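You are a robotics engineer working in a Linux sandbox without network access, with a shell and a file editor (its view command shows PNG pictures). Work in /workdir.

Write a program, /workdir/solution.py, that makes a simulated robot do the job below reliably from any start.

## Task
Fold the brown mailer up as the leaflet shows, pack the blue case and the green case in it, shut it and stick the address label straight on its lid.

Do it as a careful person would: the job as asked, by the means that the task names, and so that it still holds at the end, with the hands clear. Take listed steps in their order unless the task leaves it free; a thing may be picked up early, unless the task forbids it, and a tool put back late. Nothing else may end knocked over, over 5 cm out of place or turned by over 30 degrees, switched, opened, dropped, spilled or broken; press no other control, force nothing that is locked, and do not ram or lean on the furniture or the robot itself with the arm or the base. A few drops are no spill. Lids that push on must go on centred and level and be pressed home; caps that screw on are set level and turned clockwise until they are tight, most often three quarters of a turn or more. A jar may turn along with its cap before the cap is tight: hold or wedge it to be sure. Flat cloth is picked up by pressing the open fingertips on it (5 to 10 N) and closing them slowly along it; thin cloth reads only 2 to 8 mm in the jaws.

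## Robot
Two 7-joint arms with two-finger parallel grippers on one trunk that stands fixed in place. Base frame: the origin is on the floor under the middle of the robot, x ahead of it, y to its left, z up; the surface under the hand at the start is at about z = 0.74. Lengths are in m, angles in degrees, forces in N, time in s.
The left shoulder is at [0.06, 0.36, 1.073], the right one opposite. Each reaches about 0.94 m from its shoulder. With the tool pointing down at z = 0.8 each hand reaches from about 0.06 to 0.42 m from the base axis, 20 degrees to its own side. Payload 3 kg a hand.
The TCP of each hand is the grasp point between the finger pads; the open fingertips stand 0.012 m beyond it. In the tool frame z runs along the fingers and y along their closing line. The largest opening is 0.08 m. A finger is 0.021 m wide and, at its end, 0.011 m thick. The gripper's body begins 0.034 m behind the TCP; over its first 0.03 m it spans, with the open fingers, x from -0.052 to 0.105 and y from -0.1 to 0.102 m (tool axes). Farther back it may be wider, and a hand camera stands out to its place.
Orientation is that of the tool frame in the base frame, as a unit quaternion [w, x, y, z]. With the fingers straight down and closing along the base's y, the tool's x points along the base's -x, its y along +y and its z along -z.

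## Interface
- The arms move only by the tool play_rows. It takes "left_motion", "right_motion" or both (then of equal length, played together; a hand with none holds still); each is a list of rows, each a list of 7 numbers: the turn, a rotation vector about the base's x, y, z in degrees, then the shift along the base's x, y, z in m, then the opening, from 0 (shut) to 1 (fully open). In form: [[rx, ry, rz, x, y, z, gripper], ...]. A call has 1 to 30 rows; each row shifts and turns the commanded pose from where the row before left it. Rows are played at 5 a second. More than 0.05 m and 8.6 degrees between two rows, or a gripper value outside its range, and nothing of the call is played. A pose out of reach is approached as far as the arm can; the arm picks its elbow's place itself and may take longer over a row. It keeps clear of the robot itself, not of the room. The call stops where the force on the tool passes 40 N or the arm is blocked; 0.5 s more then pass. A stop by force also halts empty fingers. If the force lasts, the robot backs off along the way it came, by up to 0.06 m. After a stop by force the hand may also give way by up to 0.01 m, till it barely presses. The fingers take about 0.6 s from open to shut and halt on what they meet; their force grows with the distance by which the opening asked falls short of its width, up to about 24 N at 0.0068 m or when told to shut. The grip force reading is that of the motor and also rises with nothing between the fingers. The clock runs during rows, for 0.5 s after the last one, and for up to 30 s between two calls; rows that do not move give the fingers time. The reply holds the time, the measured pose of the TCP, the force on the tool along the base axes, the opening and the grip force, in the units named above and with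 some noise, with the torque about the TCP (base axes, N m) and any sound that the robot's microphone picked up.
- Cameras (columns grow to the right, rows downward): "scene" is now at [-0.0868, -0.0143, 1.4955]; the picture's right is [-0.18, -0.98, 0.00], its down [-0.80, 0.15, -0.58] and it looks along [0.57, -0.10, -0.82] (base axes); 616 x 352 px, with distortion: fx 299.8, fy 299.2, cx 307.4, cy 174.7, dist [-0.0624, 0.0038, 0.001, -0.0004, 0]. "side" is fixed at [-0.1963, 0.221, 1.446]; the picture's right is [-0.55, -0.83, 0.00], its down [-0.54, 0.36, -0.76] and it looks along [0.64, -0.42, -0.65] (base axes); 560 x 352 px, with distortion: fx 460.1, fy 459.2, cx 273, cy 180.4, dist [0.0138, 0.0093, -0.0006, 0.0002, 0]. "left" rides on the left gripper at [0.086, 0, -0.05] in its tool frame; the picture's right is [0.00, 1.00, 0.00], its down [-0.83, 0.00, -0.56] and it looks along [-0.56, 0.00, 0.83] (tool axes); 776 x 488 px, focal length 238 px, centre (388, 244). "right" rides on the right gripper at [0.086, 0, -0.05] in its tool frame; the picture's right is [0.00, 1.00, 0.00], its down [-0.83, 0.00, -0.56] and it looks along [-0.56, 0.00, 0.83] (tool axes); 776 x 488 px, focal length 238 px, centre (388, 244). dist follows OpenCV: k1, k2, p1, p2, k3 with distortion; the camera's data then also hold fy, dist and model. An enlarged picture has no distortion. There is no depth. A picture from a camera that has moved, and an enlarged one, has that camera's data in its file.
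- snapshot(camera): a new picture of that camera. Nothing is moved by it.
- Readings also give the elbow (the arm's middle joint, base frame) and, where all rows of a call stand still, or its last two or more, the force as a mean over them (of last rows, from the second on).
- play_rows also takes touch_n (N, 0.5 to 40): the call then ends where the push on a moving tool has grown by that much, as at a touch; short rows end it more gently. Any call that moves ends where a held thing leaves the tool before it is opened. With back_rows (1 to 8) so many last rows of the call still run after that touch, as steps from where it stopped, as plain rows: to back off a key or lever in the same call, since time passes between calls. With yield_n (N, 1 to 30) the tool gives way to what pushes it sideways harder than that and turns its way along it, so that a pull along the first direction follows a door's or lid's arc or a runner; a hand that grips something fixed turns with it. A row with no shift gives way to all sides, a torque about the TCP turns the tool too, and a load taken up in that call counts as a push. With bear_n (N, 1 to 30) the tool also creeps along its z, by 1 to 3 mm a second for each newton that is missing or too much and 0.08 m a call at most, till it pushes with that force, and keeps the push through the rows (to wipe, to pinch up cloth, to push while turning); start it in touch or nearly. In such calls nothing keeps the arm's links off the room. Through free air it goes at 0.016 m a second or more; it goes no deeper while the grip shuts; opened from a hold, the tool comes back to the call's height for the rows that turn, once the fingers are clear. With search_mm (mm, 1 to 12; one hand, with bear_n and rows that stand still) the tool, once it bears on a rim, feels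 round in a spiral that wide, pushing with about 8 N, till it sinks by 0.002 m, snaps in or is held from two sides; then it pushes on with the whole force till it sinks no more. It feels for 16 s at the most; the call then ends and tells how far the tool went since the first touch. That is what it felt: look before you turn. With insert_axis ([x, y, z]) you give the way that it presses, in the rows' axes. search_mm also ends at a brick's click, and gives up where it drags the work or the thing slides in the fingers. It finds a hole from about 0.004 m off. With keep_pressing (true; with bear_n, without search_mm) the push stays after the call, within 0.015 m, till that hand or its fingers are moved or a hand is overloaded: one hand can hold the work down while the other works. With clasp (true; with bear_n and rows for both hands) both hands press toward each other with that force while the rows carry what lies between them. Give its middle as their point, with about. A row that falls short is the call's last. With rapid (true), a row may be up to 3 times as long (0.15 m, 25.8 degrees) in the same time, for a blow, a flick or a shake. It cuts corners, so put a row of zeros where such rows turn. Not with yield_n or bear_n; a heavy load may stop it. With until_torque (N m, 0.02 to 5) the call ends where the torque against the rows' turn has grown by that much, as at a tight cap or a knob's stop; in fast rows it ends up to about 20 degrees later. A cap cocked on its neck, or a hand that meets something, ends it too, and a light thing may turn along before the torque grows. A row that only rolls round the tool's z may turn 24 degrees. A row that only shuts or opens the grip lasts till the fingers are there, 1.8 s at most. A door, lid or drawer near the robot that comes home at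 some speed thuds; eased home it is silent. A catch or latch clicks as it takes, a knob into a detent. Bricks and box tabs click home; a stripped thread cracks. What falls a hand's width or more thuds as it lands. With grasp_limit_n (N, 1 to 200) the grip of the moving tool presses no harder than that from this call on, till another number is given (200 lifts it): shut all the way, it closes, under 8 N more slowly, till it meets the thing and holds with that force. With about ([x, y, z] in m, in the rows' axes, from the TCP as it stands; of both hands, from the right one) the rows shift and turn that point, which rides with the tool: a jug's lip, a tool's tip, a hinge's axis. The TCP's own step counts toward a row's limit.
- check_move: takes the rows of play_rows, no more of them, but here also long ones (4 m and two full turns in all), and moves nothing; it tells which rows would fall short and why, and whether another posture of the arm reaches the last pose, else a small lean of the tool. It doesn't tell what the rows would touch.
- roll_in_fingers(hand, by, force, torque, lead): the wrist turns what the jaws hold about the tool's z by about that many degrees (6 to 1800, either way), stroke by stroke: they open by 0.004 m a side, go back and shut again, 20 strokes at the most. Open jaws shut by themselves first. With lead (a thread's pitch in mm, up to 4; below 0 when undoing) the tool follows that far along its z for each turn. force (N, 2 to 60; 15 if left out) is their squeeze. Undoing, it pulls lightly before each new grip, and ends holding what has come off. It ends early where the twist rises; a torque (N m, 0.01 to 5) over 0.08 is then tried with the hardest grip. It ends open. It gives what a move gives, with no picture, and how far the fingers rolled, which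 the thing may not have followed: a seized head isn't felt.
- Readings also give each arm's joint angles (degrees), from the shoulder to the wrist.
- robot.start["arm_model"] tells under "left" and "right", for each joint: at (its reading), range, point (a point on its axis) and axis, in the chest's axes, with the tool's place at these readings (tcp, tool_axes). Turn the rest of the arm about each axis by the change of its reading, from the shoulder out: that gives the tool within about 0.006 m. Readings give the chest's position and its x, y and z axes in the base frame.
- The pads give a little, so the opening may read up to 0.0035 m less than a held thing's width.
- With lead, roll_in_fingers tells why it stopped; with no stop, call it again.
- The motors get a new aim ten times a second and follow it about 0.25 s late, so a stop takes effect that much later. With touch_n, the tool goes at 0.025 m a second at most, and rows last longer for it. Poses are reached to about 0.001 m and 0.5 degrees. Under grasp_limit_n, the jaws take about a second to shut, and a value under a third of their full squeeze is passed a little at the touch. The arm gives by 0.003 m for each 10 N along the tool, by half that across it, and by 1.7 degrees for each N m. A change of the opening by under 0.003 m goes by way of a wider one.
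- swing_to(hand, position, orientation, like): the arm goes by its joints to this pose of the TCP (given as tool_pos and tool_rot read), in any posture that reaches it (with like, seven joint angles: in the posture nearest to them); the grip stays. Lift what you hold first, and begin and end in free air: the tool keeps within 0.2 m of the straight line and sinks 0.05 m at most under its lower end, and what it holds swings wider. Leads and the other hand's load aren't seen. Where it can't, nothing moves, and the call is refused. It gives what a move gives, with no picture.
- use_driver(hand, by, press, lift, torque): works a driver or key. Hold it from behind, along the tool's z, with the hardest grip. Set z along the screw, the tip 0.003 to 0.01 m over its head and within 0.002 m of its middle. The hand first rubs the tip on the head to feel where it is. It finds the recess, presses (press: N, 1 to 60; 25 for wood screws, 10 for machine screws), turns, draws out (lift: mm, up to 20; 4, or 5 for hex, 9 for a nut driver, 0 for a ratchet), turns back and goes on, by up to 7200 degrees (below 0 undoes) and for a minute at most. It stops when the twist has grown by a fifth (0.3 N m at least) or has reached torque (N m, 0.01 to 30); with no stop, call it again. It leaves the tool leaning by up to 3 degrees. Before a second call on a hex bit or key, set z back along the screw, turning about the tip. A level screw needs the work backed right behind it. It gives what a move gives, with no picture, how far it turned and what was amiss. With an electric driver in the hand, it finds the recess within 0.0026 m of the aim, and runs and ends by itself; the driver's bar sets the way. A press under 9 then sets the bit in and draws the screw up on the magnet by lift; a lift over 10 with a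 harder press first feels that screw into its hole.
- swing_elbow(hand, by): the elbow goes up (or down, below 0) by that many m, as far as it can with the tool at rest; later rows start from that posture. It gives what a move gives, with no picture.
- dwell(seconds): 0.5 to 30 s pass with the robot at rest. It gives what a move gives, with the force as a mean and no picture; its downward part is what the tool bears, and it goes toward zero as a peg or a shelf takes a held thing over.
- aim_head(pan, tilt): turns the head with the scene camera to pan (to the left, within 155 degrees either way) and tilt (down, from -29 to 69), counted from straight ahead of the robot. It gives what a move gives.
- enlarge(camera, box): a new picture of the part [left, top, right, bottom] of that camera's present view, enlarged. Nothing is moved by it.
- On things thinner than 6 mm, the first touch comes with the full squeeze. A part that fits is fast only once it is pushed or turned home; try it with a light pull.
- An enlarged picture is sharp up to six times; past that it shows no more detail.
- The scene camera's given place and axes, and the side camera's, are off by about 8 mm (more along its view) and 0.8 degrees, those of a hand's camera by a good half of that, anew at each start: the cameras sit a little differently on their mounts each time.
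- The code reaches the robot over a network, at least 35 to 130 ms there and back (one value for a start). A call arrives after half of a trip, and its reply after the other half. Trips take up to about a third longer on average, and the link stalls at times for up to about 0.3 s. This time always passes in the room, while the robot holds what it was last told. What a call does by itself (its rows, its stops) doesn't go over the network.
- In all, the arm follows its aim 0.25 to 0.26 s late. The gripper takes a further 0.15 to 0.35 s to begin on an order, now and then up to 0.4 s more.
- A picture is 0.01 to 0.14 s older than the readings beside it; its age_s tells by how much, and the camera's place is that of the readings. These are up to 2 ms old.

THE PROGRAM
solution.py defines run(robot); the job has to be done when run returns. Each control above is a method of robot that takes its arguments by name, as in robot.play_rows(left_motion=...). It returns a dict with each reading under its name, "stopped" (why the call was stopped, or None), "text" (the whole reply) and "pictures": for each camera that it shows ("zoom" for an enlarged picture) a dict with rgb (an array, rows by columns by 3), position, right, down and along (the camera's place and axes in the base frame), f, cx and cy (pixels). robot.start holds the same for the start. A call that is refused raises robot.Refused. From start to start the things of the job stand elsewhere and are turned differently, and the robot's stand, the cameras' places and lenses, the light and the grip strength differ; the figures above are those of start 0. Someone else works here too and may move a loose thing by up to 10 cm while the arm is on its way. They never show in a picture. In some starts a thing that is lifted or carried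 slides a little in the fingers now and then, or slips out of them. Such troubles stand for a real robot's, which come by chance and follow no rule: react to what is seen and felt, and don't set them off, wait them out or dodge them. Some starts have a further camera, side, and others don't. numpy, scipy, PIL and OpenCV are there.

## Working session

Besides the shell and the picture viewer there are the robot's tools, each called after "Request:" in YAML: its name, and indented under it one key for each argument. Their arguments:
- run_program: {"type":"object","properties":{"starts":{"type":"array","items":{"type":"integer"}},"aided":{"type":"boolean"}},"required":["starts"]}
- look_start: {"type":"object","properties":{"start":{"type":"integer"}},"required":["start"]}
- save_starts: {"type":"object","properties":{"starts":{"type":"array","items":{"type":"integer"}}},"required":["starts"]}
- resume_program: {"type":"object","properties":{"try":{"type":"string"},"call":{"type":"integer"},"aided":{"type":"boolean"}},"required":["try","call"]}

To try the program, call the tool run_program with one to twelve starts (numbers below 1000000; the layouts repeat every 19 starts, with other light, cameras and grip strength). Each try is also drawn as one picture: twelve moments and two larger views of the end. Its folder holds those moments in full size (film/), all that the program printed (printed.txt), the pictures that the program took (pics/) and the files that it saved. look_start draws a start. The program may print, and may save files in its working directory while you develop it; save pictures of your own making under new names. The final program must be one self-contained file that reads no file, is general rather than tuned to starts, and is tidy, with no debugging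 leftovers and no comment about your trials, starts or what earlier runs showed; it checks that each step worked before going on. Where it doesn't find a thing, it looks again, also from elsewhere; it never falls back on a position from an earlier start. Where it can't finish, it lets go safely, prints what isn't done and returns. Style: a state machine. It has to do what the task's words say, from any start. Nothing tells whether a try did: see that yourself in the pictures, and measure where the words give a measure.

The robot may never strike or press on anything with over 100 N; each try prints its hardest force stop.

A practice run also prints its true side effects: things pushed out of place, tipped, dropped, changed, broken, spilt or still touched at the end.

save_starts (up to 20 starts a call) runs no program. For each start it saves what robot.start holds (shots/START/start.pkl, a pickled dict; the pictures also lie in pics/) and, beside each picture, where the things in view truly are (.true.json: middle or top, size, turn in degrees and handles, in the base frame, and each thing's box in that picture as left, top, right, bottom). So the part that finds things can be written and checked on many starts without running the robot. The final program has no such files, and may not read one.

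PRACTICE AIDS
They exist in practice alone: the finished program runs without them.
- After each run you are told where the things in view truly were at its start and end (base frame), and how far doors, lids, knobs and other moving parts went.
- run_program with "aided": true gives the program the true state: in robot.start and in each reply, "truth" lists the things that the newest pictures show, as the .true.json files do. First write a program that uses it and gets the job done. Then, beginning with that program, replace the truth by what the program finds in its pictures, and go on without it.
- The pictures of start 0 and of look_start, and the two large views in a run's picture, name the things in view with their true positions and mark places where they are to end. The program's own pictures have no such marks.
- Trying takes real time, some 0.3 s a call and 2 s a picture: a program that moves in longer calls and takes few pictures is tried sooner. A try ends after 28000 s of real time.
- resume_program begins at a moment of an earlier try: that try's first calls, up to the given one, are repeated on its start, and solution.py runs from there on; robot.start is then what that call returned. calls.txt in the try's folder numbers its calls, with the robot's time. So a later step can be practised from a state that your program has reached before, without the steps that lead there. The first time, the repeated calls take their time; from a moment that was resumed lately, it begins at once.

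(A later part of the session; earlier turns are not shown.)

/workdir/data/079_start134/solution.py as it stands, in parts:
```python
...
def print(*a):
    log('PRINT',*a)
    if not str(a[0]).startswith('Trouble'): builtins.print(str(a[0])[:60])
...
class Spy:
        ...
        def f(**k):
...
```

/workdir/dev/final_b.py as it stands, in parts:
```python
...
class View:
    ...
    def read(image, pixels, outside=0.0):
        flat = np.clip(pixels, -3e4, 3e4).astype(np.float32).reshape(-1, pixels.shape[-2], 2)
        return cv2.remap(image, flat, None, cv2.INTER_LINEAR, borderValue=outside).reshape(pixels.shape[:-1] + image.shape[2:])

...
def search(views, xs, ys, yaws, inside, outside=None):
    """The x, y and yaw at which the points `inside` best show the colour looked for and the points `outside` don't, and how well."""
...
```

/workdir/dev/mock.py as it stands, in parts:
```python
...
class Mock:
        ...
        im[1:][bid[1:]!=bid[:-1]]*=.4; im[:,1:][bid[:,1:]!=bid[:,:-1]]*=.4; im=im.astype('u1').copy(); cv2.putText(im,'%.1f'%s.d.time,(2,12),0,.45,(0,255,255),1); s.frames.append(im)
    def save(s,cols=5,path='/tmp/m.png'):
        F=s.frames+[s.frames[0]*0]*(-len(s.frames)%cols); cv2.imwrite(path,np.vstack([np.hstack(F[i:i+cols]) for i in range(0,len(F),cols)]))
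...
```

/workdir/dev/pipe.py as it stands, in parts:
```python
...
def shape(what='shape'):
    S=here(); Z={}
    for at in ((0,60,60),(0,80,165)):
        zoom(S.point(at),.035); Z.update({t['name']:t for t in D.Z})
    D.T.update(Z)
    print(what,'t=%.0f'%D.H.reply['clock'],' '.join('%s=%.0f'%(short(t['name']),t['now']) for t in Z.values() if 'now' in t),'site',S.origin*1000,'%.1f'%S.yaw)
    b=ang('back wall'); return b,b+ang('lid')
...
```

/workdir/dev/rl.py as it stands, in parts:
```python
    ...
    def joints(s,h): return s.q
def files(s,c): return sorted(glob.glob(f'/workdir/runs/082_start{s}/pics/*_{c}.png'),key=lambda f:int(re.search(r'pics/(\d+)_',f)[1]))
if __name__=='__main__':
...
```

Request:
run_program:
  starts: [160,161,162,163,164,165,166]

```text
start 160: the program ran to its end; ended at 1096 s after 822 calls; force stops 0; side effects: none; picture: runs/086_start160/film.png
truly, at the start (base frame, m): brown mailer middle [0.528, -0.12, 0.741], turned -104.0 degrees; case middle [0.734, 0.2, 0.748], turned 80.0 degrees; brown mailer inside top [0.532, -0.121, 0.743], turned -104.0 degrees; case middle [0.669, 0.065, 0.748], turned -111.0 degrees; address label middle [0.65, -0.473, 0.815], turned -63.0 degrees; guide pin middle [0.49, 0.315, 0.792], turned -90.0 degrees; guide pin middle [0.54, 0.315, 0.792], turned -90.0 degrees; brown mailer right wall top middle [0.494, -0.261, 0.741], turned to -0.0 degrees (shut 90.0, open 0.0); brown mailer right inner wall middle [0.486, -0.292, 0.741], turned to -0.0 degrees (shut 90.0, open 0.0); brown mailer right outer wall middle [0.501, -0.23, 0.741], turned to -0.0 degrees (shut 90.0, open 0.0); brown mailer left inner wall middle [0.571, 0.051, 0.741], turned to -0.0 degrees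 (shut 90.0, open 0.0); pin block middle [0.515, 0.315, 0.752], turned -90.0 degrees; brown mailer right back ear middle [0.575, -0.235, 0.741], turned to 0.0 degrees (shut 90.0, open 0.0); brown mailer right front ear middle [0.434, -0.2, 0.741], turned to -0.0 degrees (shut 90.0, open 0.0); brown mailer left wall top middle [0.563, 0.02, 0.741], turned to -0.0 degrees (shut 90.0, open 0.0); brown mailer left front ear middle [0.481, -0.006, 0.741], turned to -0.0 degrees (shut 90.0, open 0.0)
truly, at the end (base frame, m): brown mailer middle [0.499, -0.095, 0.741], turned -85.0 degrees; case middle [0.502, -0.094, 0.751], turned 96.0 degrees; brown mailer inside top [0.503, -0.095, 0.743], turned -85.0 degrees; case middle [0.502, -0.093, 0.767], turned -84.0 degrees; address label middle [0.497, -0.113, 0.799], turned -86.0 degrees; guide pin middle [0.49, 0.315, 0.792], turned -90.0 degrees; guide pin middle [0.54, 0.315, 0.792], turned -90.0 degrees; pin block middle [0.515, 0.315, 0.752], turned -90.0 degrees; brown mailer right wall top middle [0.506, -0.175, 0.799], turned to 91.4 degrees (shut 90.0, open 0.0); brown mailer right front ear middle [0.477, -0.178, 0.771], turned to 89.3 degrees (shut 90.0, open 0.0); brown mailer right outer wall middle [0.506, -0.179, 0.771], turned to 89.5 degrees (shut 90.0, open 0.0); brown mailer right lid wing middle [0.507, -0.165, 0.776], turned to 94.8 degrees (shut 90.0, open 0.0); brown mailer right inner wall middle [0.506, -0.171, 0.771], turned to 87.9 degrees (shut 90.0, open 0.0); brown mailer right back ear middle [0.531, -0.173, 0.768], turned to 89.4 degrees (shut 90.0, open 0.0); nest tray middle [0.515, 0.49, 0.757], turned -90.0 degrees; brown mailer lid middle [0.5, -0.095, 0.797], turned to 91.7 degrees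 (shut 90.0, open 0.0)
truly, parts that move: brown mailer right wall top turns from 90 (shut) to 0 (open) degrees: -0 at the start, -0 to -0 on the way, -0 at the end; brown mailer right inner wall turns from 90 (shut) to 0 (open) degrees: -0 at the start, -0 to -0 on the way, -0 at the end; brown mailer right outer wall turns from 90 (shut) to 0 (open) degrees: -0 at the start, -0 to -0 on the way, -0 at the end; brown mailer left inner wall turns from 90 (shut) to 0 (open) degrees: -0 at the start, -0 to -0 on the way, -0 at the end; brown mailer right back ear turns from 90 (shut) to 0 (open) degrees: 0 at the start, 0 to 0 on the way, 0 at the end; brown mailer right front ear turns from 90 (shut) to 0 (open) degrees: -0 at the start, -0 to -0 on the way, -0 at the end; brown mailer left wall top turns from 90 (shut) to 0 (open) degrees: -0 at the start, -0 to -0 on the way, -0 at the end; brown mailer left front ear turns from 90 (shut) to 0 (open) degrees: -0 at the start, -0 to -0 on the way, -0 at the end
Trouble clearing the cases off the work place: the left hand was stopped: stopped in row 3 (left hand): the force on the tool changed by as much as was asked; the commanded pose now lies on the row's line, as far along as the tool got
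Trouble packing the cases: the left hand was stopped: stopped in row 3 (left hand): the held thing left the tool; the commanded pose is now the measured one
The mailer is folded, packed, shut and labelled.

start 161: the program ran to its end; ended at 1116 s after 854 calls; force stops 2, the hardest at 40 N; side effects: none; picture: runs/086_start161/film.png
truly, at the start (base frame, m): brown mailer middle [0.452, -0.288, 0.742], turned 23.0 degrees; case middle [0.349, 0.041, 0.748], turned -102.0 degrees; brown mailer inside top [0.451, -0.285, 0.743], turned 23.0 degrees; case middle [0.536, 0.036, 0.748], turned -21.0 degrees; address label middle [0.549, -0.439, 0.815], turned -118.0 degrees; leaflet middle [0.808, -0.095, 0.873], turned -81.0 degrees; brown mailer right lid wing middle [0.48, -0.117, 0.742], turned to -0.0 degrees (shut 90.0, open 0.0); brown mailer left front ear middle [0.389, -0.394, 0.742], turned to -0.0 degrees (shut 90.0, open 0.0); brown mailer right inner wall middle [0.615, -0.219, 0.742], turned to -0.0 degrees (shut 90.0, open 0.0); brown mailer right back ear middle [0.515, -0.182, 0.742], turned to -0.0 degrees (shut 90.0, open 0.0); brown mailer left outer wall middle [0.349, -0.332, 0.742], turned to -0.0 degrees (shut 90.0, open 0.0); brown mailer left wall top middle [0.319, -0.345, 0.742], turned to -0.0 degrees (shut 90.0, open 0.0); brown mailer right wall top middle [0.586, -0.232, 0.742], turned to -0.0 degrees (shut 90.0, open 0.0); brown mailer left inner wall middle [0.29, -0.357, 0.742], turned to -0.0 degrees (shut 90.0, open 0.0); brown mailer front wall middle [0.481, -0.357, 0.742], turned to -0.0 degrees (shut 90.0, open 0.0); label feeder middle [0.593, -0.462, 0.777], turned -118.0 degrees
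truly, at the end (base frame, m): brown mailer middle [0.469, -0.142, 0.741], turned -90.0 degrees; case middle [0.47, -0.143, 0.751], turned -90.0 degrees; brown mailer inside top [0.473, -0.142, 0.743], turned -90.0 degrees; address label middle [0.466, -0.163, 0.799], turned -90.0 degrees; guide pin middle [0.39, 0.265, 0.792], turned -90.0 degrees; brown mailer right wall top middle [0.469, -0.222, 0.799], turned to 91.3 degrees (shut 90.0, open 0.0); guide pin middle [0.34, 0.265, 0.792], turned -90.0 degrees; small black plate middle [0.505, 0.355, 0.76], turned -90.0 degrees; brown mailer right front ear middle [0.441, -0.222, 0.771], turned to 89.3 degrees (shut 90.0, open 0.0); small black plate middle [0.505, 0.275, 0.76], turned -90.0 degrees; brown mailer right outer wall middle [0.469, -0.226, 0.771], turned to 89.5 degrees (shut 90.0, open 0.0); brown mailer right lid wing middle [0.471, -0.212, 0.776], turned to 94.8 degrees (shut 90.0, open 0.0); brown mailer right inner wall middle [0.469, -0.218, 0.771], turned to 88.0 degrees (shut 90.0, open 0.0); pin block middle [0.365, 0.265, 0.752], turned -90.0 degrees; brown mailer right back ear middle [0.495, -0.222, 0.768], turned to 89.4 degrees (shut 90.0, open 0.0); ribbed rest middle [0.505, 0.315, 0.748], turned -90.0 degrees
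truly, parts that move: brown mailer right lid wing turns from 90 (shut) to 0 (open) degrees: -0 at the start, -0 to -0 on the way, -0 at the end; brown mailer left front ear turns from 90 (shut) to 0 (open) degrees: -0 at the start, -0 to -0 on the way, 0 at the end; brown mailer right inner wall turns from 90 (shut) to 0 (open) degrees: -0 at the start, -0 to -0 on the way, -0 at the end; brown mailer right back ear turns from 90 (shut) to 0 (open) degrees: -0 at the start, -0 to -0 on the way, 0 at the end; brown mailer left outer wall turns from 90 (shut) to 0 (open) degrees: -0 at the start, -0 to -0 on the way, -0 at the end; brown mailer left wall top turns from 90 (shut) to 0 (open) degrees: -0 at the start, -0 to -0 on the way, -0 at the end; brown mailer right wall top turns from 90 (shut) to 0 (open) degrees: -0 at the start, -0 to -0 on the way, -0 at the end; brown mailer left inner wall turns from 90 (shut) to 0 (open) degrees: -0 at the start, -0 to -0 on the way, -0 at the end
The mailer is folded, packed, shut and labelled.

start 162: the program ran to its end; ended at 1048 s after 816 calls; force stops 0; side effects: none; picture: runs/086_start162/film.png
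truly, at the start (base frame, m): brown mailer middle [0.541, -0.098, 0.742], turned -105.0 degrees; case middle [0.68, 0.104, 0.748], turned 70.0 degrees; brown mailer inside top [0.544, -0.099, 0.743], turned -105.0 degrees; case middle [0.767, 0.227, 0.748], turned -29.0 degrees; address label middle [0.64, -0.358, 0.815], turned -119.0 degrees; brown mailer right wall top middle [0.502, -0.238, 0.742], turned to -0.0 degrees (shut 90.0, open 0.0); brown mailer right outer wall middle [0.511, -0.207, 0.742], turned to -0.0 degrees (shut 90.0, open 0.0); brown mailer right inner wall middle [0.494, -0.268, 0.742], turned to -0.0 degrees (shut 90.0, open 0.0); brown mailer right back ear middle [0.585, -0.213, 0.742], turned to -0.0 degrees (shut 90.0, open 0.0); brown mailer right front ear middle [0.444, -0.175, 0.742], turned to -0.0 degrees (shut 90.0, open 0.0); brown mailer right lid wing middle [0.658, -0.226, 0.742], turned to -0.0 degrees (shut 90.0, open 0.0); brown mailer back wall middle [0.613, -0.118, 0.742], turned to -0.1 degrees (shut 90.0, open 0.0); label feeder middle [0.684, -0.382, 0.777], turned -119.0 degrees; guide pin middle [0.54, 0.365, 0.792], turned -90.0 degrees; brown mailer front wall middle [0.469, -0.079, 0.742], turned to -0.0 degrees (shut 90.0, open 0.0); brown mailer lid middle [0.683, -0.137, 0.742], turned to -0.0 degrees (shut 90.0, open 0.0)
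truly, at the end (base frame, m): brown mailer middle [0.495, -0.035, 0.741], turned -88.0 degrees; case middle [0.495, -0.037, 0.751], turned -88.0 degrees; brown mailer inside top [0.499, -0.035, 0.743], turned -88.0 degrees; case middle [0.497, -0.037, 0.767], turned -88.0 degrees; address label middle [0.493, -0.055, 0.799], turned -89.0 degrees; guide pin middle [0.49, 0.365, 0.792], turned -90.0 degrees; guide pin middle [0.54, 0.365, 0.792], turned -90.0 degrees; pin block middle [0.515, 0.365, 0.752], turned -90.0 degrees; brown mailer right wall top middle [0.497, -0.115, 0.799], turned to 92.4 degrees (shut 90.0, open 0.0); brown mailer right front ear middle [0.469, -0.116, 0.771], turned to 89.3 degrees (shut 90.0, open 0.0); brown mailer right outer wall middle [0.497, -0.118, 0.771], turned to 89.5 degrees (shut 90.0, open 0.0); nest tray middle [0.515, 0.54, 0.757], turned -90.0 degrees; brown mailer right inner wall middle [0.497, -0.111, 0.771], turned to 86.9 degrees (shut 90.0, open 0.0); small black plate middle [0.655, 0.375, 0.76], turned -90.0 degrees; brown mailer right lid wing middle [0.499, -0.105, 0.776], turned to 93.5 degrees (shut 90.0, open 0.0); brown mailer right back ear middle [0.522, -0.114, 0.768], turned to 89.4 degrees (shut 90.0, open 0.0)
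truly, parts that move: brown mailer right wall top turns from 90 (shut) to 0 (open) degrees: -0 at the start, -0 to -0 on the way, -0 at the end; brown mailer right outer wall turns from 90 (shut) to 0 (open) degrees: -0 at the start, -0 to -0 on the way, 0 at the end; brown mailer right inner wall turns from 90 (shut) to 0 (open) degrees: -0 at the start, -0 to -0 on the way, -0 at the end; brown mailer right back ear turns from 90 (shut) to 0 (open) degrees: -0 at the start, -0 to -0 on the way, -0 at the end; brown mailer right front ear turns from 90 (shut) to 0 (open) degrees: -0 at the start, -0 to -0 on the way, -0 at the end; brown mailer right lid wing turns from 90 (shut) to 0 (open) degrees: -0 at the start, -0 to -0 on the way, -0 at the end; brown mailer back wall turns from 90 (shut) to 0 (open) degrees: -0.1 at the start, -0.1 to -0.1 on the way, -0.1 at the end; brown mailer front wall turns from 90 (shut) to 0 (open) degrees: -0 at the start, -0 to -0 on the way, -0 at the end
Trouble finding the things: the green case is not in sight
Trouble packing the cases: the case is not between the fingers
The mailer is folded, packed, shut and labelled.

start 163: the program ran to its end; ended at 1088 s after 786 calls; force stops 0; side effects: none; picture: runs/086_start163/film.png
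truly, at the start (base frame, m): brown mailer middle [0.574, -0.162, 0.742], turned -42.0 degrees; case middle [0.522, 0.213, 0.748], turned -62.0 degrees; brown mailer inside top [0.577, -0.159, 0.743], turned -42.0 degrees; case middle [0.684, 0.152, 0.748], turned 144.0 degrees; address label middle [0.561, -0.443, 0.815], turned -69.0 degrees; brown mailer front wall middle [0.525, -0.217, 0.742], turned to -0.0 degrees (shut 90.0, open 0.0); brown mailer left lid wing middle [0.602, 0.01, 0.742], turned to -0.0 degrees (shut 90.0, open 0.0); brown mailer left back ear middle [0.548, -0.041, 0.742], turned to 0.0 degrees (shut 90.0, open 0.0); brown mailer left front ear middle [0.451, -0.15, 0.742], turned to -0.0 degrees (shut 90.0, open 0.0); brown mailer right front ear middle [0.6, -0.282, 0.742], turned to -0.0 degrees (shut 90.0, open 0.0); brown mailer left inner wall middle [0.442, -0.045, 0.742], turned to -0.0 degrees (shut 90.0, open 0.0); brown mailer left wall top middle [0.466, -0.066, 0.742], turned to -0.0 degrees (shut 90.0, open 0.0); brown mailer left outer wall middle [0.49, -0.087, 0.742], turned to -0.0 degrees (shut 90.0, open 0.0); label feeder middle [0.608, -0.425, 0.777], turned -69.0 degrees; brown mailer lid middle [0.672, -0.052, 0.742], turned to -0.0 degrees (shut 90.0, open 0.0); brown mailer right outer wall middle [0.658, -0.236, 0.742], turned to -0.0 degrees (shut 90.0, open 0.0)
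truly, at the end (base frame, m): brown mailer middle [0.481, -0.05, 0.741], turned -91.0 degrees; case middle [0.482, -0.051, 0.751], turned -90.0 degrees; brown mailer inside top [0.485, -0.05, 0.743], turned -91.0 degrees; case middle [0.484, -0.051, 0.767], turned 90.0 degrees; address label middle [0.476, -0.072, 0.799], turned -91.0 degrees; guide pin middle [0.49, 0.365, 0.792], turned -90.0 degrees; guide pin middle [0.54, 0.365, 0.792], turned -90.0 degrees; pin block middle [0.515, 0.365, 0.752], turned -90.0 degrees; brown mailer right wall top middle [0.48, -0.13, 0.799], turned to 91.9 degrees (shut 90.0, open 0.0); label feeder middle [0.608, -0.425, 0.777], turned -69.0 degrees; brown mailer right front ear middle [0.451, -0.13, 0.771], turned to 89.3 degrees (shut 90.0, open 0.0); brown mailer right outer wall middle [0.48, -0.134, 0.771], turned to 89.5 degrees (shut 90.0, open 0.0); brown mailer right inner wall middle [0.48, -0.127, 0.771], turned to 87.4 degrees (shut 90.0, open 0.0); brown mailer right lid wing middle [0.482, -0.12, 0.776], turned to 95.5 degrees (shut 90.0, open 0.0); brown mailer right back ear middle [0.505, -0.131, 0.768], turned to 89.4 degrees (shut 90.0, open 0.0); nest tray middle [0.515, 0.54, 0.757], turned -90.0 degrees
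truly, parts that move: brown mailer front wall turns from 90 (shut) to 0 (open) degrees: -0 at the start, -0 to -0 on the way, -0 at the end; brown mailer left lid wing turns from 90 (shut) to 0 (open) degrees: -0 at the start, -0 to -0 on the way, -0 at the end; brown mailer left back ear turns from 90 (shut) to 0 (open) degrees: 0 at the start, 0 to 0 on the way, 0 at the end; brown mailer left front ear turns from 90 (shut) to 0 (open) degrees: -0 at the start, -0 to -0 on the way, -0 at the end; brown mailer right front ear turns from 90 (shut) to 0 (open) degrees: -0 at the start, -0 to -0 on the way, -0 at the end; brown mailer left inner wall turns from 90 (shut) to 0 (open) degrees: -0 at the start, -0 to -0 on the way, -0 at the end; brown mailer left wall top turns from 90 (shut) to 0 (open) degrees: -0 at the start, -0 to -0 on the way, -0 at the end; brown mailer left outer wall turns from 90 (shut) to 0 (open) degrees: -0 at the start, -0 to -0 on the way, -0 at the end
The mailer is folded, packed, shut and labelled.

start 164: the program ran to its end; ended at 1069 s after 814 calls; force stops 0; side effects: none; picture: runs/086_start164/film.png
truly, at the start (base frame, m): brown mailer middle [0.627, -0.159, 0.742], turned -30.0 degrees; case middle [0.697, 0.238, 0.748], turned -43.0 degrees; brown mailer inside top [0.629, -0.155, 0.743], turned -30.0 degrees; case middle [0.523, 0.068, 0.748], turned -137.0 degrees; address label middle [0.625, -0.434, 0.815], turned -60.0 degrees; guide pin middle [0.54, 0.365, 0.792], turned -90.0 degrees; guide pin middle [0.49, 0.365, 0.792], turned -90.0 degrees; brown mailer left lid wing middle [0.622, 0.015, 0.742], turned to -0.0 degrees (shut 90.0, open 0.0); small black plate middle [0.655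, 0.375, 0.76], turned -90.0 degrees; pin block middle [0.515, 0.365, 0.752], turned -90.0 degrees; brown mailer tuck flap middle [0.737, 0.028, 0.742], turned to 0.0 degrees (shut 90.0, open 0.0); brown mailer left back ear middle [0.578, -0.045, 0.742], turned to 0.0 degrees (shut 90.0, open 0.0); label feeder middle [0.668, -0.409, 0.777], turned -60.0 degrees; brown mailer front wall middle [0.59, -0.223, 0.742], turned to -0.0 degrees (shut 90.0, open 0.0); brown mailer lid middle [0.702, -0.032, 0.742], turned to -0.0 degrees (shut 90.0, open 0.0); ribbed rest middle [0.655, 0.415, 0.748], turned -90.0 degrees
truly, at the end (base frame, m): brown mailer middle [0.508, -0.052, 0.741], turned -88.0 degrees; case middle [0.509, -0.052, 0.751], turned -88.0 degrees; brown mailer inside top [0.512, -0.052, 0.743], turned -88.0 degrees; case middle [0.509, -0.052, 0.767], turned -88.0 degrees; address label middle [0.506, -0.071, 0.799], turned -87.0 degrees; guide pin middle [0.49, 0.365, 0.792], turned -90.0 degrees; guide pin middle [0.54, 0.365, 0.792], turned -90.0 degrees; pin block middle [0.515, 0.365, 0.752], turned -90.0 degrees; brown mailer right wall top middle [0.511, -0.132, 0.799], turned to 92.3 degrees (shut 90.0, open 0.0); brown mailer right front ear middle [0.483, -0.133, 0.771], turned to 89.3 degrees (shut 90.0, open 0.0); brown mailer right outer wall middle [0.512, -0.135, 0.771], turned to 89.5 degrees (shut 90.0, open 0.0); brown mailer right inner wall middle [0.511, -0.128, 0.771], turned to 87.0 degrees (shut 90.0, open 0.0); brown mailer right lid wing middle [0.513, -0.122, 0.776], turned to 93.6 degrees (shut 90.0, open 0.0); brown mailer right back ear middle [0.537, -0.131, 0.768], turned to 89.4 degrees (shut 90.0, open 0.0); nest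 tray middle [0.515, 0.54, 0.757], turned -90.0 degrees; small black plate middle [0.655, 0.375, 0.76], turned -90.0 degrees
truly, parts that move: brown mailer left lid wing turns from 90 (shut) to 0 (open) degrees: -0 at the start, -0 to -0 on the way, -0 at the end; brown mailer tuck flap turns from 90 (shut) to 0 (open) degrees: 0 at the start, 0 to 0 on the way, 0 at the end; brown mailer left back ear turns from 90 (shut) to 0 (open) degrees: 0 at the start, 0 to 0 on the way, 0 at the end; brown mailer front wall turns from 90 (shut) to 0 (open) degrees: -0 at the start, -0 to -0 on the way, -0 at the end; brown mailer lid turns from 90 (shut) to 0 (open) degrees: -0 at the start, -0 to -0 on the way, 0 at the end; brown mailer right front ear turns from 90 (shut) to 0 (open) degrees: -0 at the start, -0 to -0 on the way, -0 at the end; brown mailer left front ear turns from 90 (shut) to 0 (open) degrees: -0 at the start, -0 to -0 on the way, -0 at the end; brown mailer left inner wall turns from 90 (shut) to 0 (open) degrees: -0 at the start, -0 to -0 on the way, -0 at the end
The mailer is folded, packed, shut and labelled.

start 165: the program ran to its end; ended at 1046 s after 819 calls; force stops 0; side effects: none; picture: runs/086_start165/film.png
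truly, at the start (base frame, m): brown mailer middle [0.671, -0.094, 0.742], turned 155.0 degrees; case middle [0.522, 0.176, 0.748], turned 105.0 degrees; brown mailer inside top [0.669, -0.097, 0.743], turned 155.0 degrees; case middle [0.772, 0.157, 0.748], turned -65.0 degrees; address label middle [0.661, -0.47, 0.815], turned -90.0 degrees; guide pin middle [0.54, 0.315, 0.792], turned -90.0 degrees; guide pin middle [0.59, 0.315, 0.792], turned -90.0 degrees; brown mailer tuck flap middle [0.58, -0.29, 0.742], turned to 0.0 degrees (shut 90.0, open 0.0); pin block middle [0.565, 0.315, 0.752], turned -90.0 degrees; brown mailer right front ear middle [0.611, 0.014, 0.742], turned to -0.0 degrees (shut 90.0, open 0.0); brown mailer right lid wing middle [0.525, -0.188, 0.742], turned to -0.0 degrees (shut 90.0, open 0.0); brown mailer right inner wall middle [0.511, -0.02, 0.742], turned to -0.0 degrees (shut 90.0, open 0.0); brown mailer lid middle [0.609, -0.228, 0.742], turned to -0.0 degrees (shut 90.0, open 0.0); brown mailer right wall top middle [0.54, -0.033, 0.742], turned to -0.0 degrees (shut 90.0, open 0.0); brown mailer right outer wall middle [0.569, -0.046, 0.742], turned to -0.0 degrees (shut 90.0, open 0.0); brown mailer left lid wing middle [0.693, -0.266, 0.742], turned to -0.0 degrees (shut 90.0, open 0.0)
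truly, at the end (base frame, m): brown mailer middle [0.524, -0.097, 0.741], turned -85.0 degrees; case middle [0.525, -0.097, 0.751], turned 95.0 degrees; brown mailer inside top [0.528, -0.096, 0.743], turned -85.0 degrees; case middle [0.526, -0.096, 0.767], turned -85.0 degrees; address label middle [0.524, -0.116, 0.799], turned -85.0 degrees; guide pin middle [0.54, 0.315, 0.792], turned -90.0 degrees; guide pin middle [0.59, 0.315, 0.792], turned -90.0 degrees; brown mailer right wall top middle [0.531, -0.176, 0.799], turned to 92.0 degrees (shut 90.0, open 0.0); pin block middle [0.565, 0.315, 0.752], turned -90.0 degrees; brown mailer right front ear middle [0.503, -0.179, 0.771], turned to 89.3 degrees (shut 90.0, open 0.0); brown mailer right outer wall middle [0.531, -0.18, 0.771], turned to 89.5 degrees (shut 90.0, open 0.0); brown mailer right lid wing middle [0.532, -0.167, 0.776], turned to 92.0 degrees (shut 90.0, open 0.0); brown mailer right inner wall middle [0.531, -0.173, 0.771], turned to 87.3 degrees (shut 90.0, open 0.0); brown mailer right back ear middle [0.556, -0.174, 0.768], turned to 89.4 degrees (shut 90.0, open 0.0); nest tray middle [0.565, 0.49, 0.757], turned -90.0 degrees; brown mailer lid middle [0.524, -0.097, 0.797], turned to 91.7 degrees (shut 90.0, open 0.0)
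truly, parts that move: brown mailer tuck flap turns from 90 (shut) to 0 (open) degrees: 0 at the start, 0 to 0 on the way, 0 at the end; brown mailer right front ear turns from 90 (shut) to 0 (open) degrees: -0 at the start, -0 to -0 on the way, -0 at the end; brown mailer right lid wing turns from 90 (shut) to 0 (open) degrees: -0 at the start, -0 to -0 on the way, -0 at the end; brown mailer right inner wall turns from 90 (shut) to 0 (open) degrees: -0 at the start, -0 to -0 on the way, -0 at the end; brown mailer lid turns from 90 (shut) to 0 (open) degrees: -0 at the start, -0 to -0 on the way, -0 at the end; brown mailer right wall top turns from 90 (shut) to 0 (open) degrees: -0 at the start, -0 to -0 on the way, -0 at the end; brown mailer right outer wall turns from 90 (shut) to 0 (open) degrees: -0 at the start, -0 to -0 on the way, -0 at the end; brown mailer left lid wing turns from 90 (shut) to 0 (open) degrees: -0 at the start, -0 to -0 on the way, -0 at the end
Trouble clearing the cases off the work place: the case is not between the fingers
The mailer is folded, packed, shut and labelled.

start 166: the program ran to its end; ended at 1147 s after 847 calls; force stops 0; side effects: none; picture: runs/086_start166/film.png
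truly, at the start (base frame, m): brown mailer middle [0.484, -0.229, 0.742], turned -41.0 degrees; case middle [0.378, 0.09, 0.748], turned -46.0 degrees; brown mailer inside top [0.486, -0.226, 0.743], turned -41.0 degrees; case middle [0.495, 0.079, 0.748], turned -124.0 degrees; address label middle [0.551, -0.466, 0.815], turned -80.0 degrees; label feeder middle [0.601, -0.457, 0.777], turned -80.0 degrees; brown mailer right front ear middle [0.51, -0.35, 0.742], turned to -0.0 degrees (shut 90.0, open 0.0); brown mailer front wall middle [0.434, -0.285, 0.742], turned to -0.0 degrees (shut 90.0, open 0.0); brown mailer left lid wing middle [0.511, -0.058, 0.742], turned to 0.2 degrees (shut 90.0, open 0.0); brown mailer right outer wall middle [0.568, -0.304, 0.742], turned to 0.1 degrees (shut 90.0, open 0.0); brown mailer right wall top middle [0.592, -0.325, 0.742], turned to 0.0 degrees (shut 90.0, open 0.0); brown mailer right inner wall middle [0.616, -0.346, 0.742], turned to 0.0 degrees (shut 90.0, open 0.0); brown mailer left back ear middle [0.457, -0.109, 0.742], turned to 0.0 degrees (shut 90.0, open 0.0); brown mailer tuck flap middle [0.627, -0.067, 0.742], turned to -0.0 degrees (shut 90.0, open 0.0); guide pin middle [0.39, 0.315, 0.792], turned -90.0 degrees; brown mailer lid middle [0.581, -0.119, 0.742], turned to 0.0 degrees (shut 90.0, open 0.0)
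truly, at the end (base frame, m): brown mailer middle [0.484, -0.098, 0.741], turned -91.0 degrees; case middle [0.485, -0.097, 0.751], turned -91.0 degrees; brown mailer inside top [0.488, -0.098, 0.743], turned -91.0 degrees; case middle [0.486, -0.097, 0.767], turned -91.0 degrees; address label middle [0.483, -0.117, 0.799], turned -91.0 degrees; guide pin middle [0.39, 0.315, 0.792], turned -90.0 degrees; guide pin middle [0.34, 0.315, 0.792], turned -90.0 degrees; small black plate middle [0.505, 0.325, 0.76], turned -90.0 degrees; pin block middle [0.365, 0.315, 0.752], turned -90.0 degrees; small black plate middle [0.505, 0.405, 0.76], turned -90.0 degrees; brown mailer right wall top middle [0.483, -0.178, 0.799], turned to 91.7 degrees (shut 90.0, open 0.0); ribbed rest middle [0.505, 0.365, 0.748], turned -90.0 degrees; brown mailer right front ear middle [0.455, -0.177, 0.771], turned to 89.3 degrees (shut 90.0, open 0.0); brown mailer right outer wall middle [0.483, -0.181, 0.771], turned to 89.5 degrees (shut 90.0, open 0.0); brown mailer right lid wing middle [0.485, -0.168, 0.776], turned to 93.4 degrees (shut 90.0, open 0.0); brown mailer right inner wall middle [0.483, -0.174, 0.771], turned to 87.6 degrees (shut 90.0, open 0.0)
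truly, parts that move: brown mailer right front ear turns from 90 (shut) to 0 (open) degrees: -0 at the start, -0 to -0 on the way, 0 at the end; brown mailer front wall turns from 90 (shut) to 0 (open) degrees: -0 at the start, -0 to -0 on the way, -0 at the end; brown mailer left lid wing turns from 90 (shut) to 0 (open) degrees: 0.2 at the start, 0.2 to 0.2 on the way, 0.2 at the end; brown mailer right outer wall turns from 90 (shut) to 0 (open) degrees: 0.1 at the start, 0.1 to 0.1 on the way, 0.1 at the end; brown mailer right wall top turns from 90 (shut) to 0 (open) degrees: 0 at the start, 0 to 0 on the way, 0 at the end; brown mailer right inner wall turns from 90 (shut) to 0 (open) degrees: 0 at the start, 0 to 0 on the way, 0 at the end; brown mailer left back ear turns from 90 (shut) to 0 (open) degrees: 0 at the start, 0 to 0 on the way, 0 at the end; brown mailer tuck flap turns from 90 (shut) to 0 (open) degrees: -0 at the start, -0 to -0 on the way, -0 at the end
The mailer is folded, packed, shut and labelled.
```

```bash
cd /workdir/runs; python - <<'EOF'
import glob,cv2,re,numpy as np
def files(s,c): return sorted(glob.glob(f'086_start{s}/pics/*_{c}.png'),key=lambda f:int(re.search(r'pics/(\d+)_',f)[1]))
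def tile(f,t,crop=True):
    im=cv2.imread(f); h,w=im.shape[:2]
    if crop: im=im[int(h*.22):int(h*.88),int(w*.28):int(w*.72)]
    im=cv2.resize(im,(360,300),interpolation=cv2.INTER_CUBIC); cv2.putText(im,t,(5,20),0,.6,(0,255,255),2); return im
ims=[tile(files(s,'zoom')[-1],str(s)) for s in range(160,167)]
def green(f):
    im=cv2.imread(f).astype(float); h,w=im.shape[:2]; im=im[int(h*.3):int(h*.8),int(w*.38):int(w*.62)]; b,g,r=cv2.split(im+4); return ((g>1.5*r)&(g>b)).sum()
Z=files(161,'zoom'); G=[f for f in Z if green(f)>60]; print([f[-12:] for f in G[-6:]],Z[-1])
i=Z.index(G[-1])
ims+=[tile(Z[j],'161 #'+re.search(r'pics/(\d+)_',Z[j])[1]) for j in (i-4,i-2,i,i+1,i+3)]
cv2.imwrite('/tmp/m.png',np.vstack([np.hstack(ims[i:i+4]) for i in (0,4,8)]))
EOF
cd /workdir; cmp solution.py dev/final_b.py && echo unchanged; grep -c -a "left the tool" runs/08[56]_start*/printed.txt | grep -v ":0"
```

```text
['731_zoom.png', '737_zoom.png', '742_zoom.png', '753_zoom.png', '762_zoom.png', '768_zoom.png'] 086_start161/pics/911_zoom.png
unchanged
runs/085_start157/printed.txt:1
runs/085_start159/printed.txt:1
runs/086_start160/printed.txt:1
```

View /tmp/m.png

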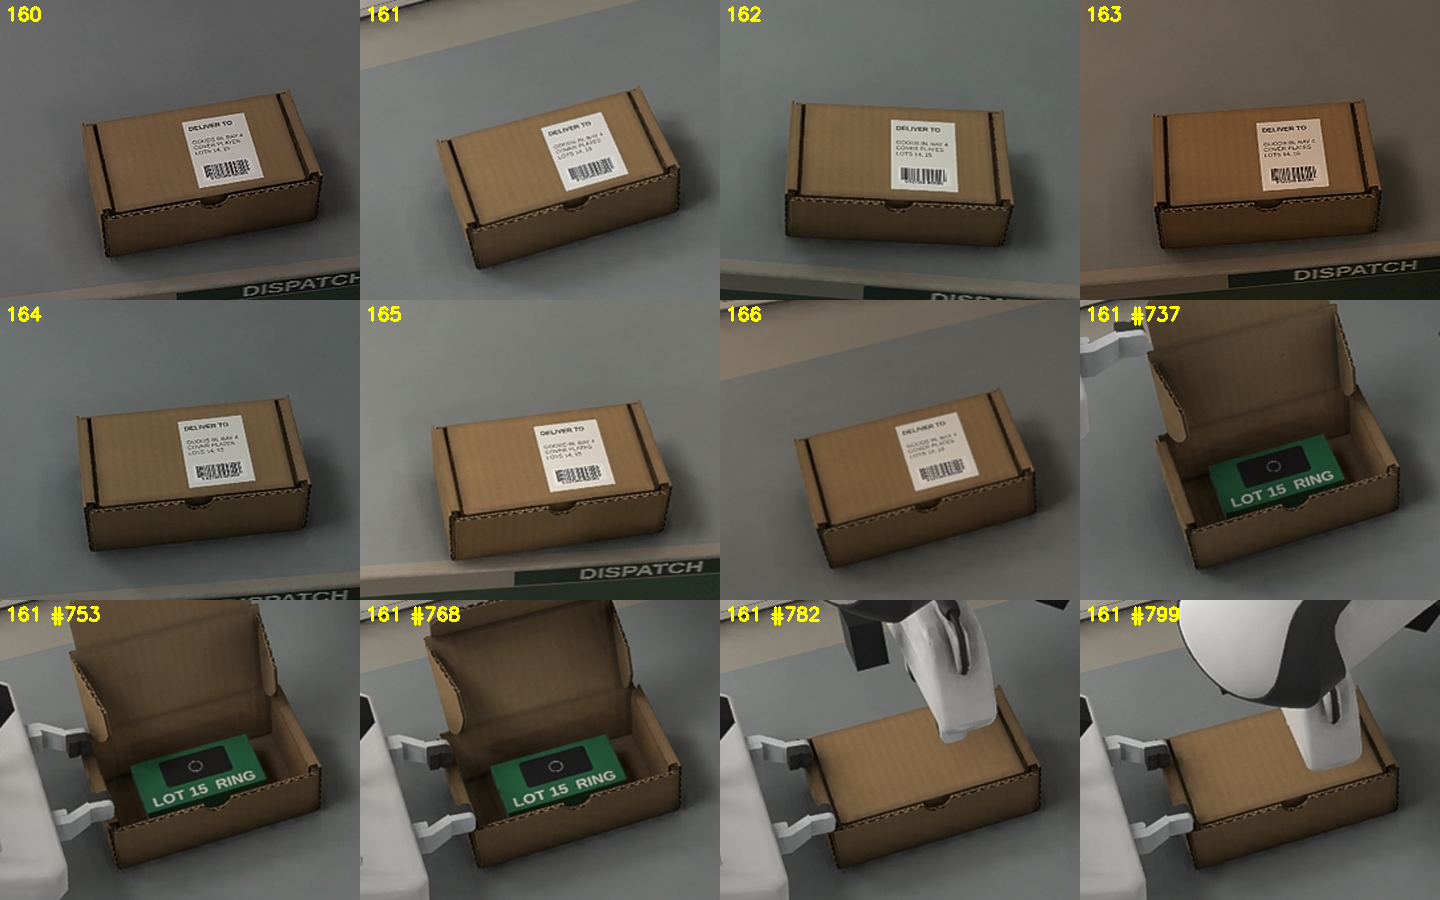

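```bash
cd /workdir && cmp solution.py dev/final_b.py && echo "identical to tested build" && python3 -c "import ast;ast.parse(open('solution.py').read());print('parses')" && wc -l solution.py && grep -nE "^\s*(import|from) " solution.py; grep -nE "\bopen\(|truth|pickle|imread|imwrite|np\.(load|save)" solution.py || echo "no file access, no use of truth"
```

```text
identical to tested build
parses
2126 solution.py
6:import re
7:from contextlib import suppress
8:from dataclasses import dataclass
9:from enum import Enum
10:from functools import partial
11:from itertools import cycle, product
13:import cv2
14:import numpy as np
15:from scipy.linalg import block_diag
16:from scipy.optimize import least_squares
17:from scipy.spatial.transform import Rotation
no file access, no use of truth
```

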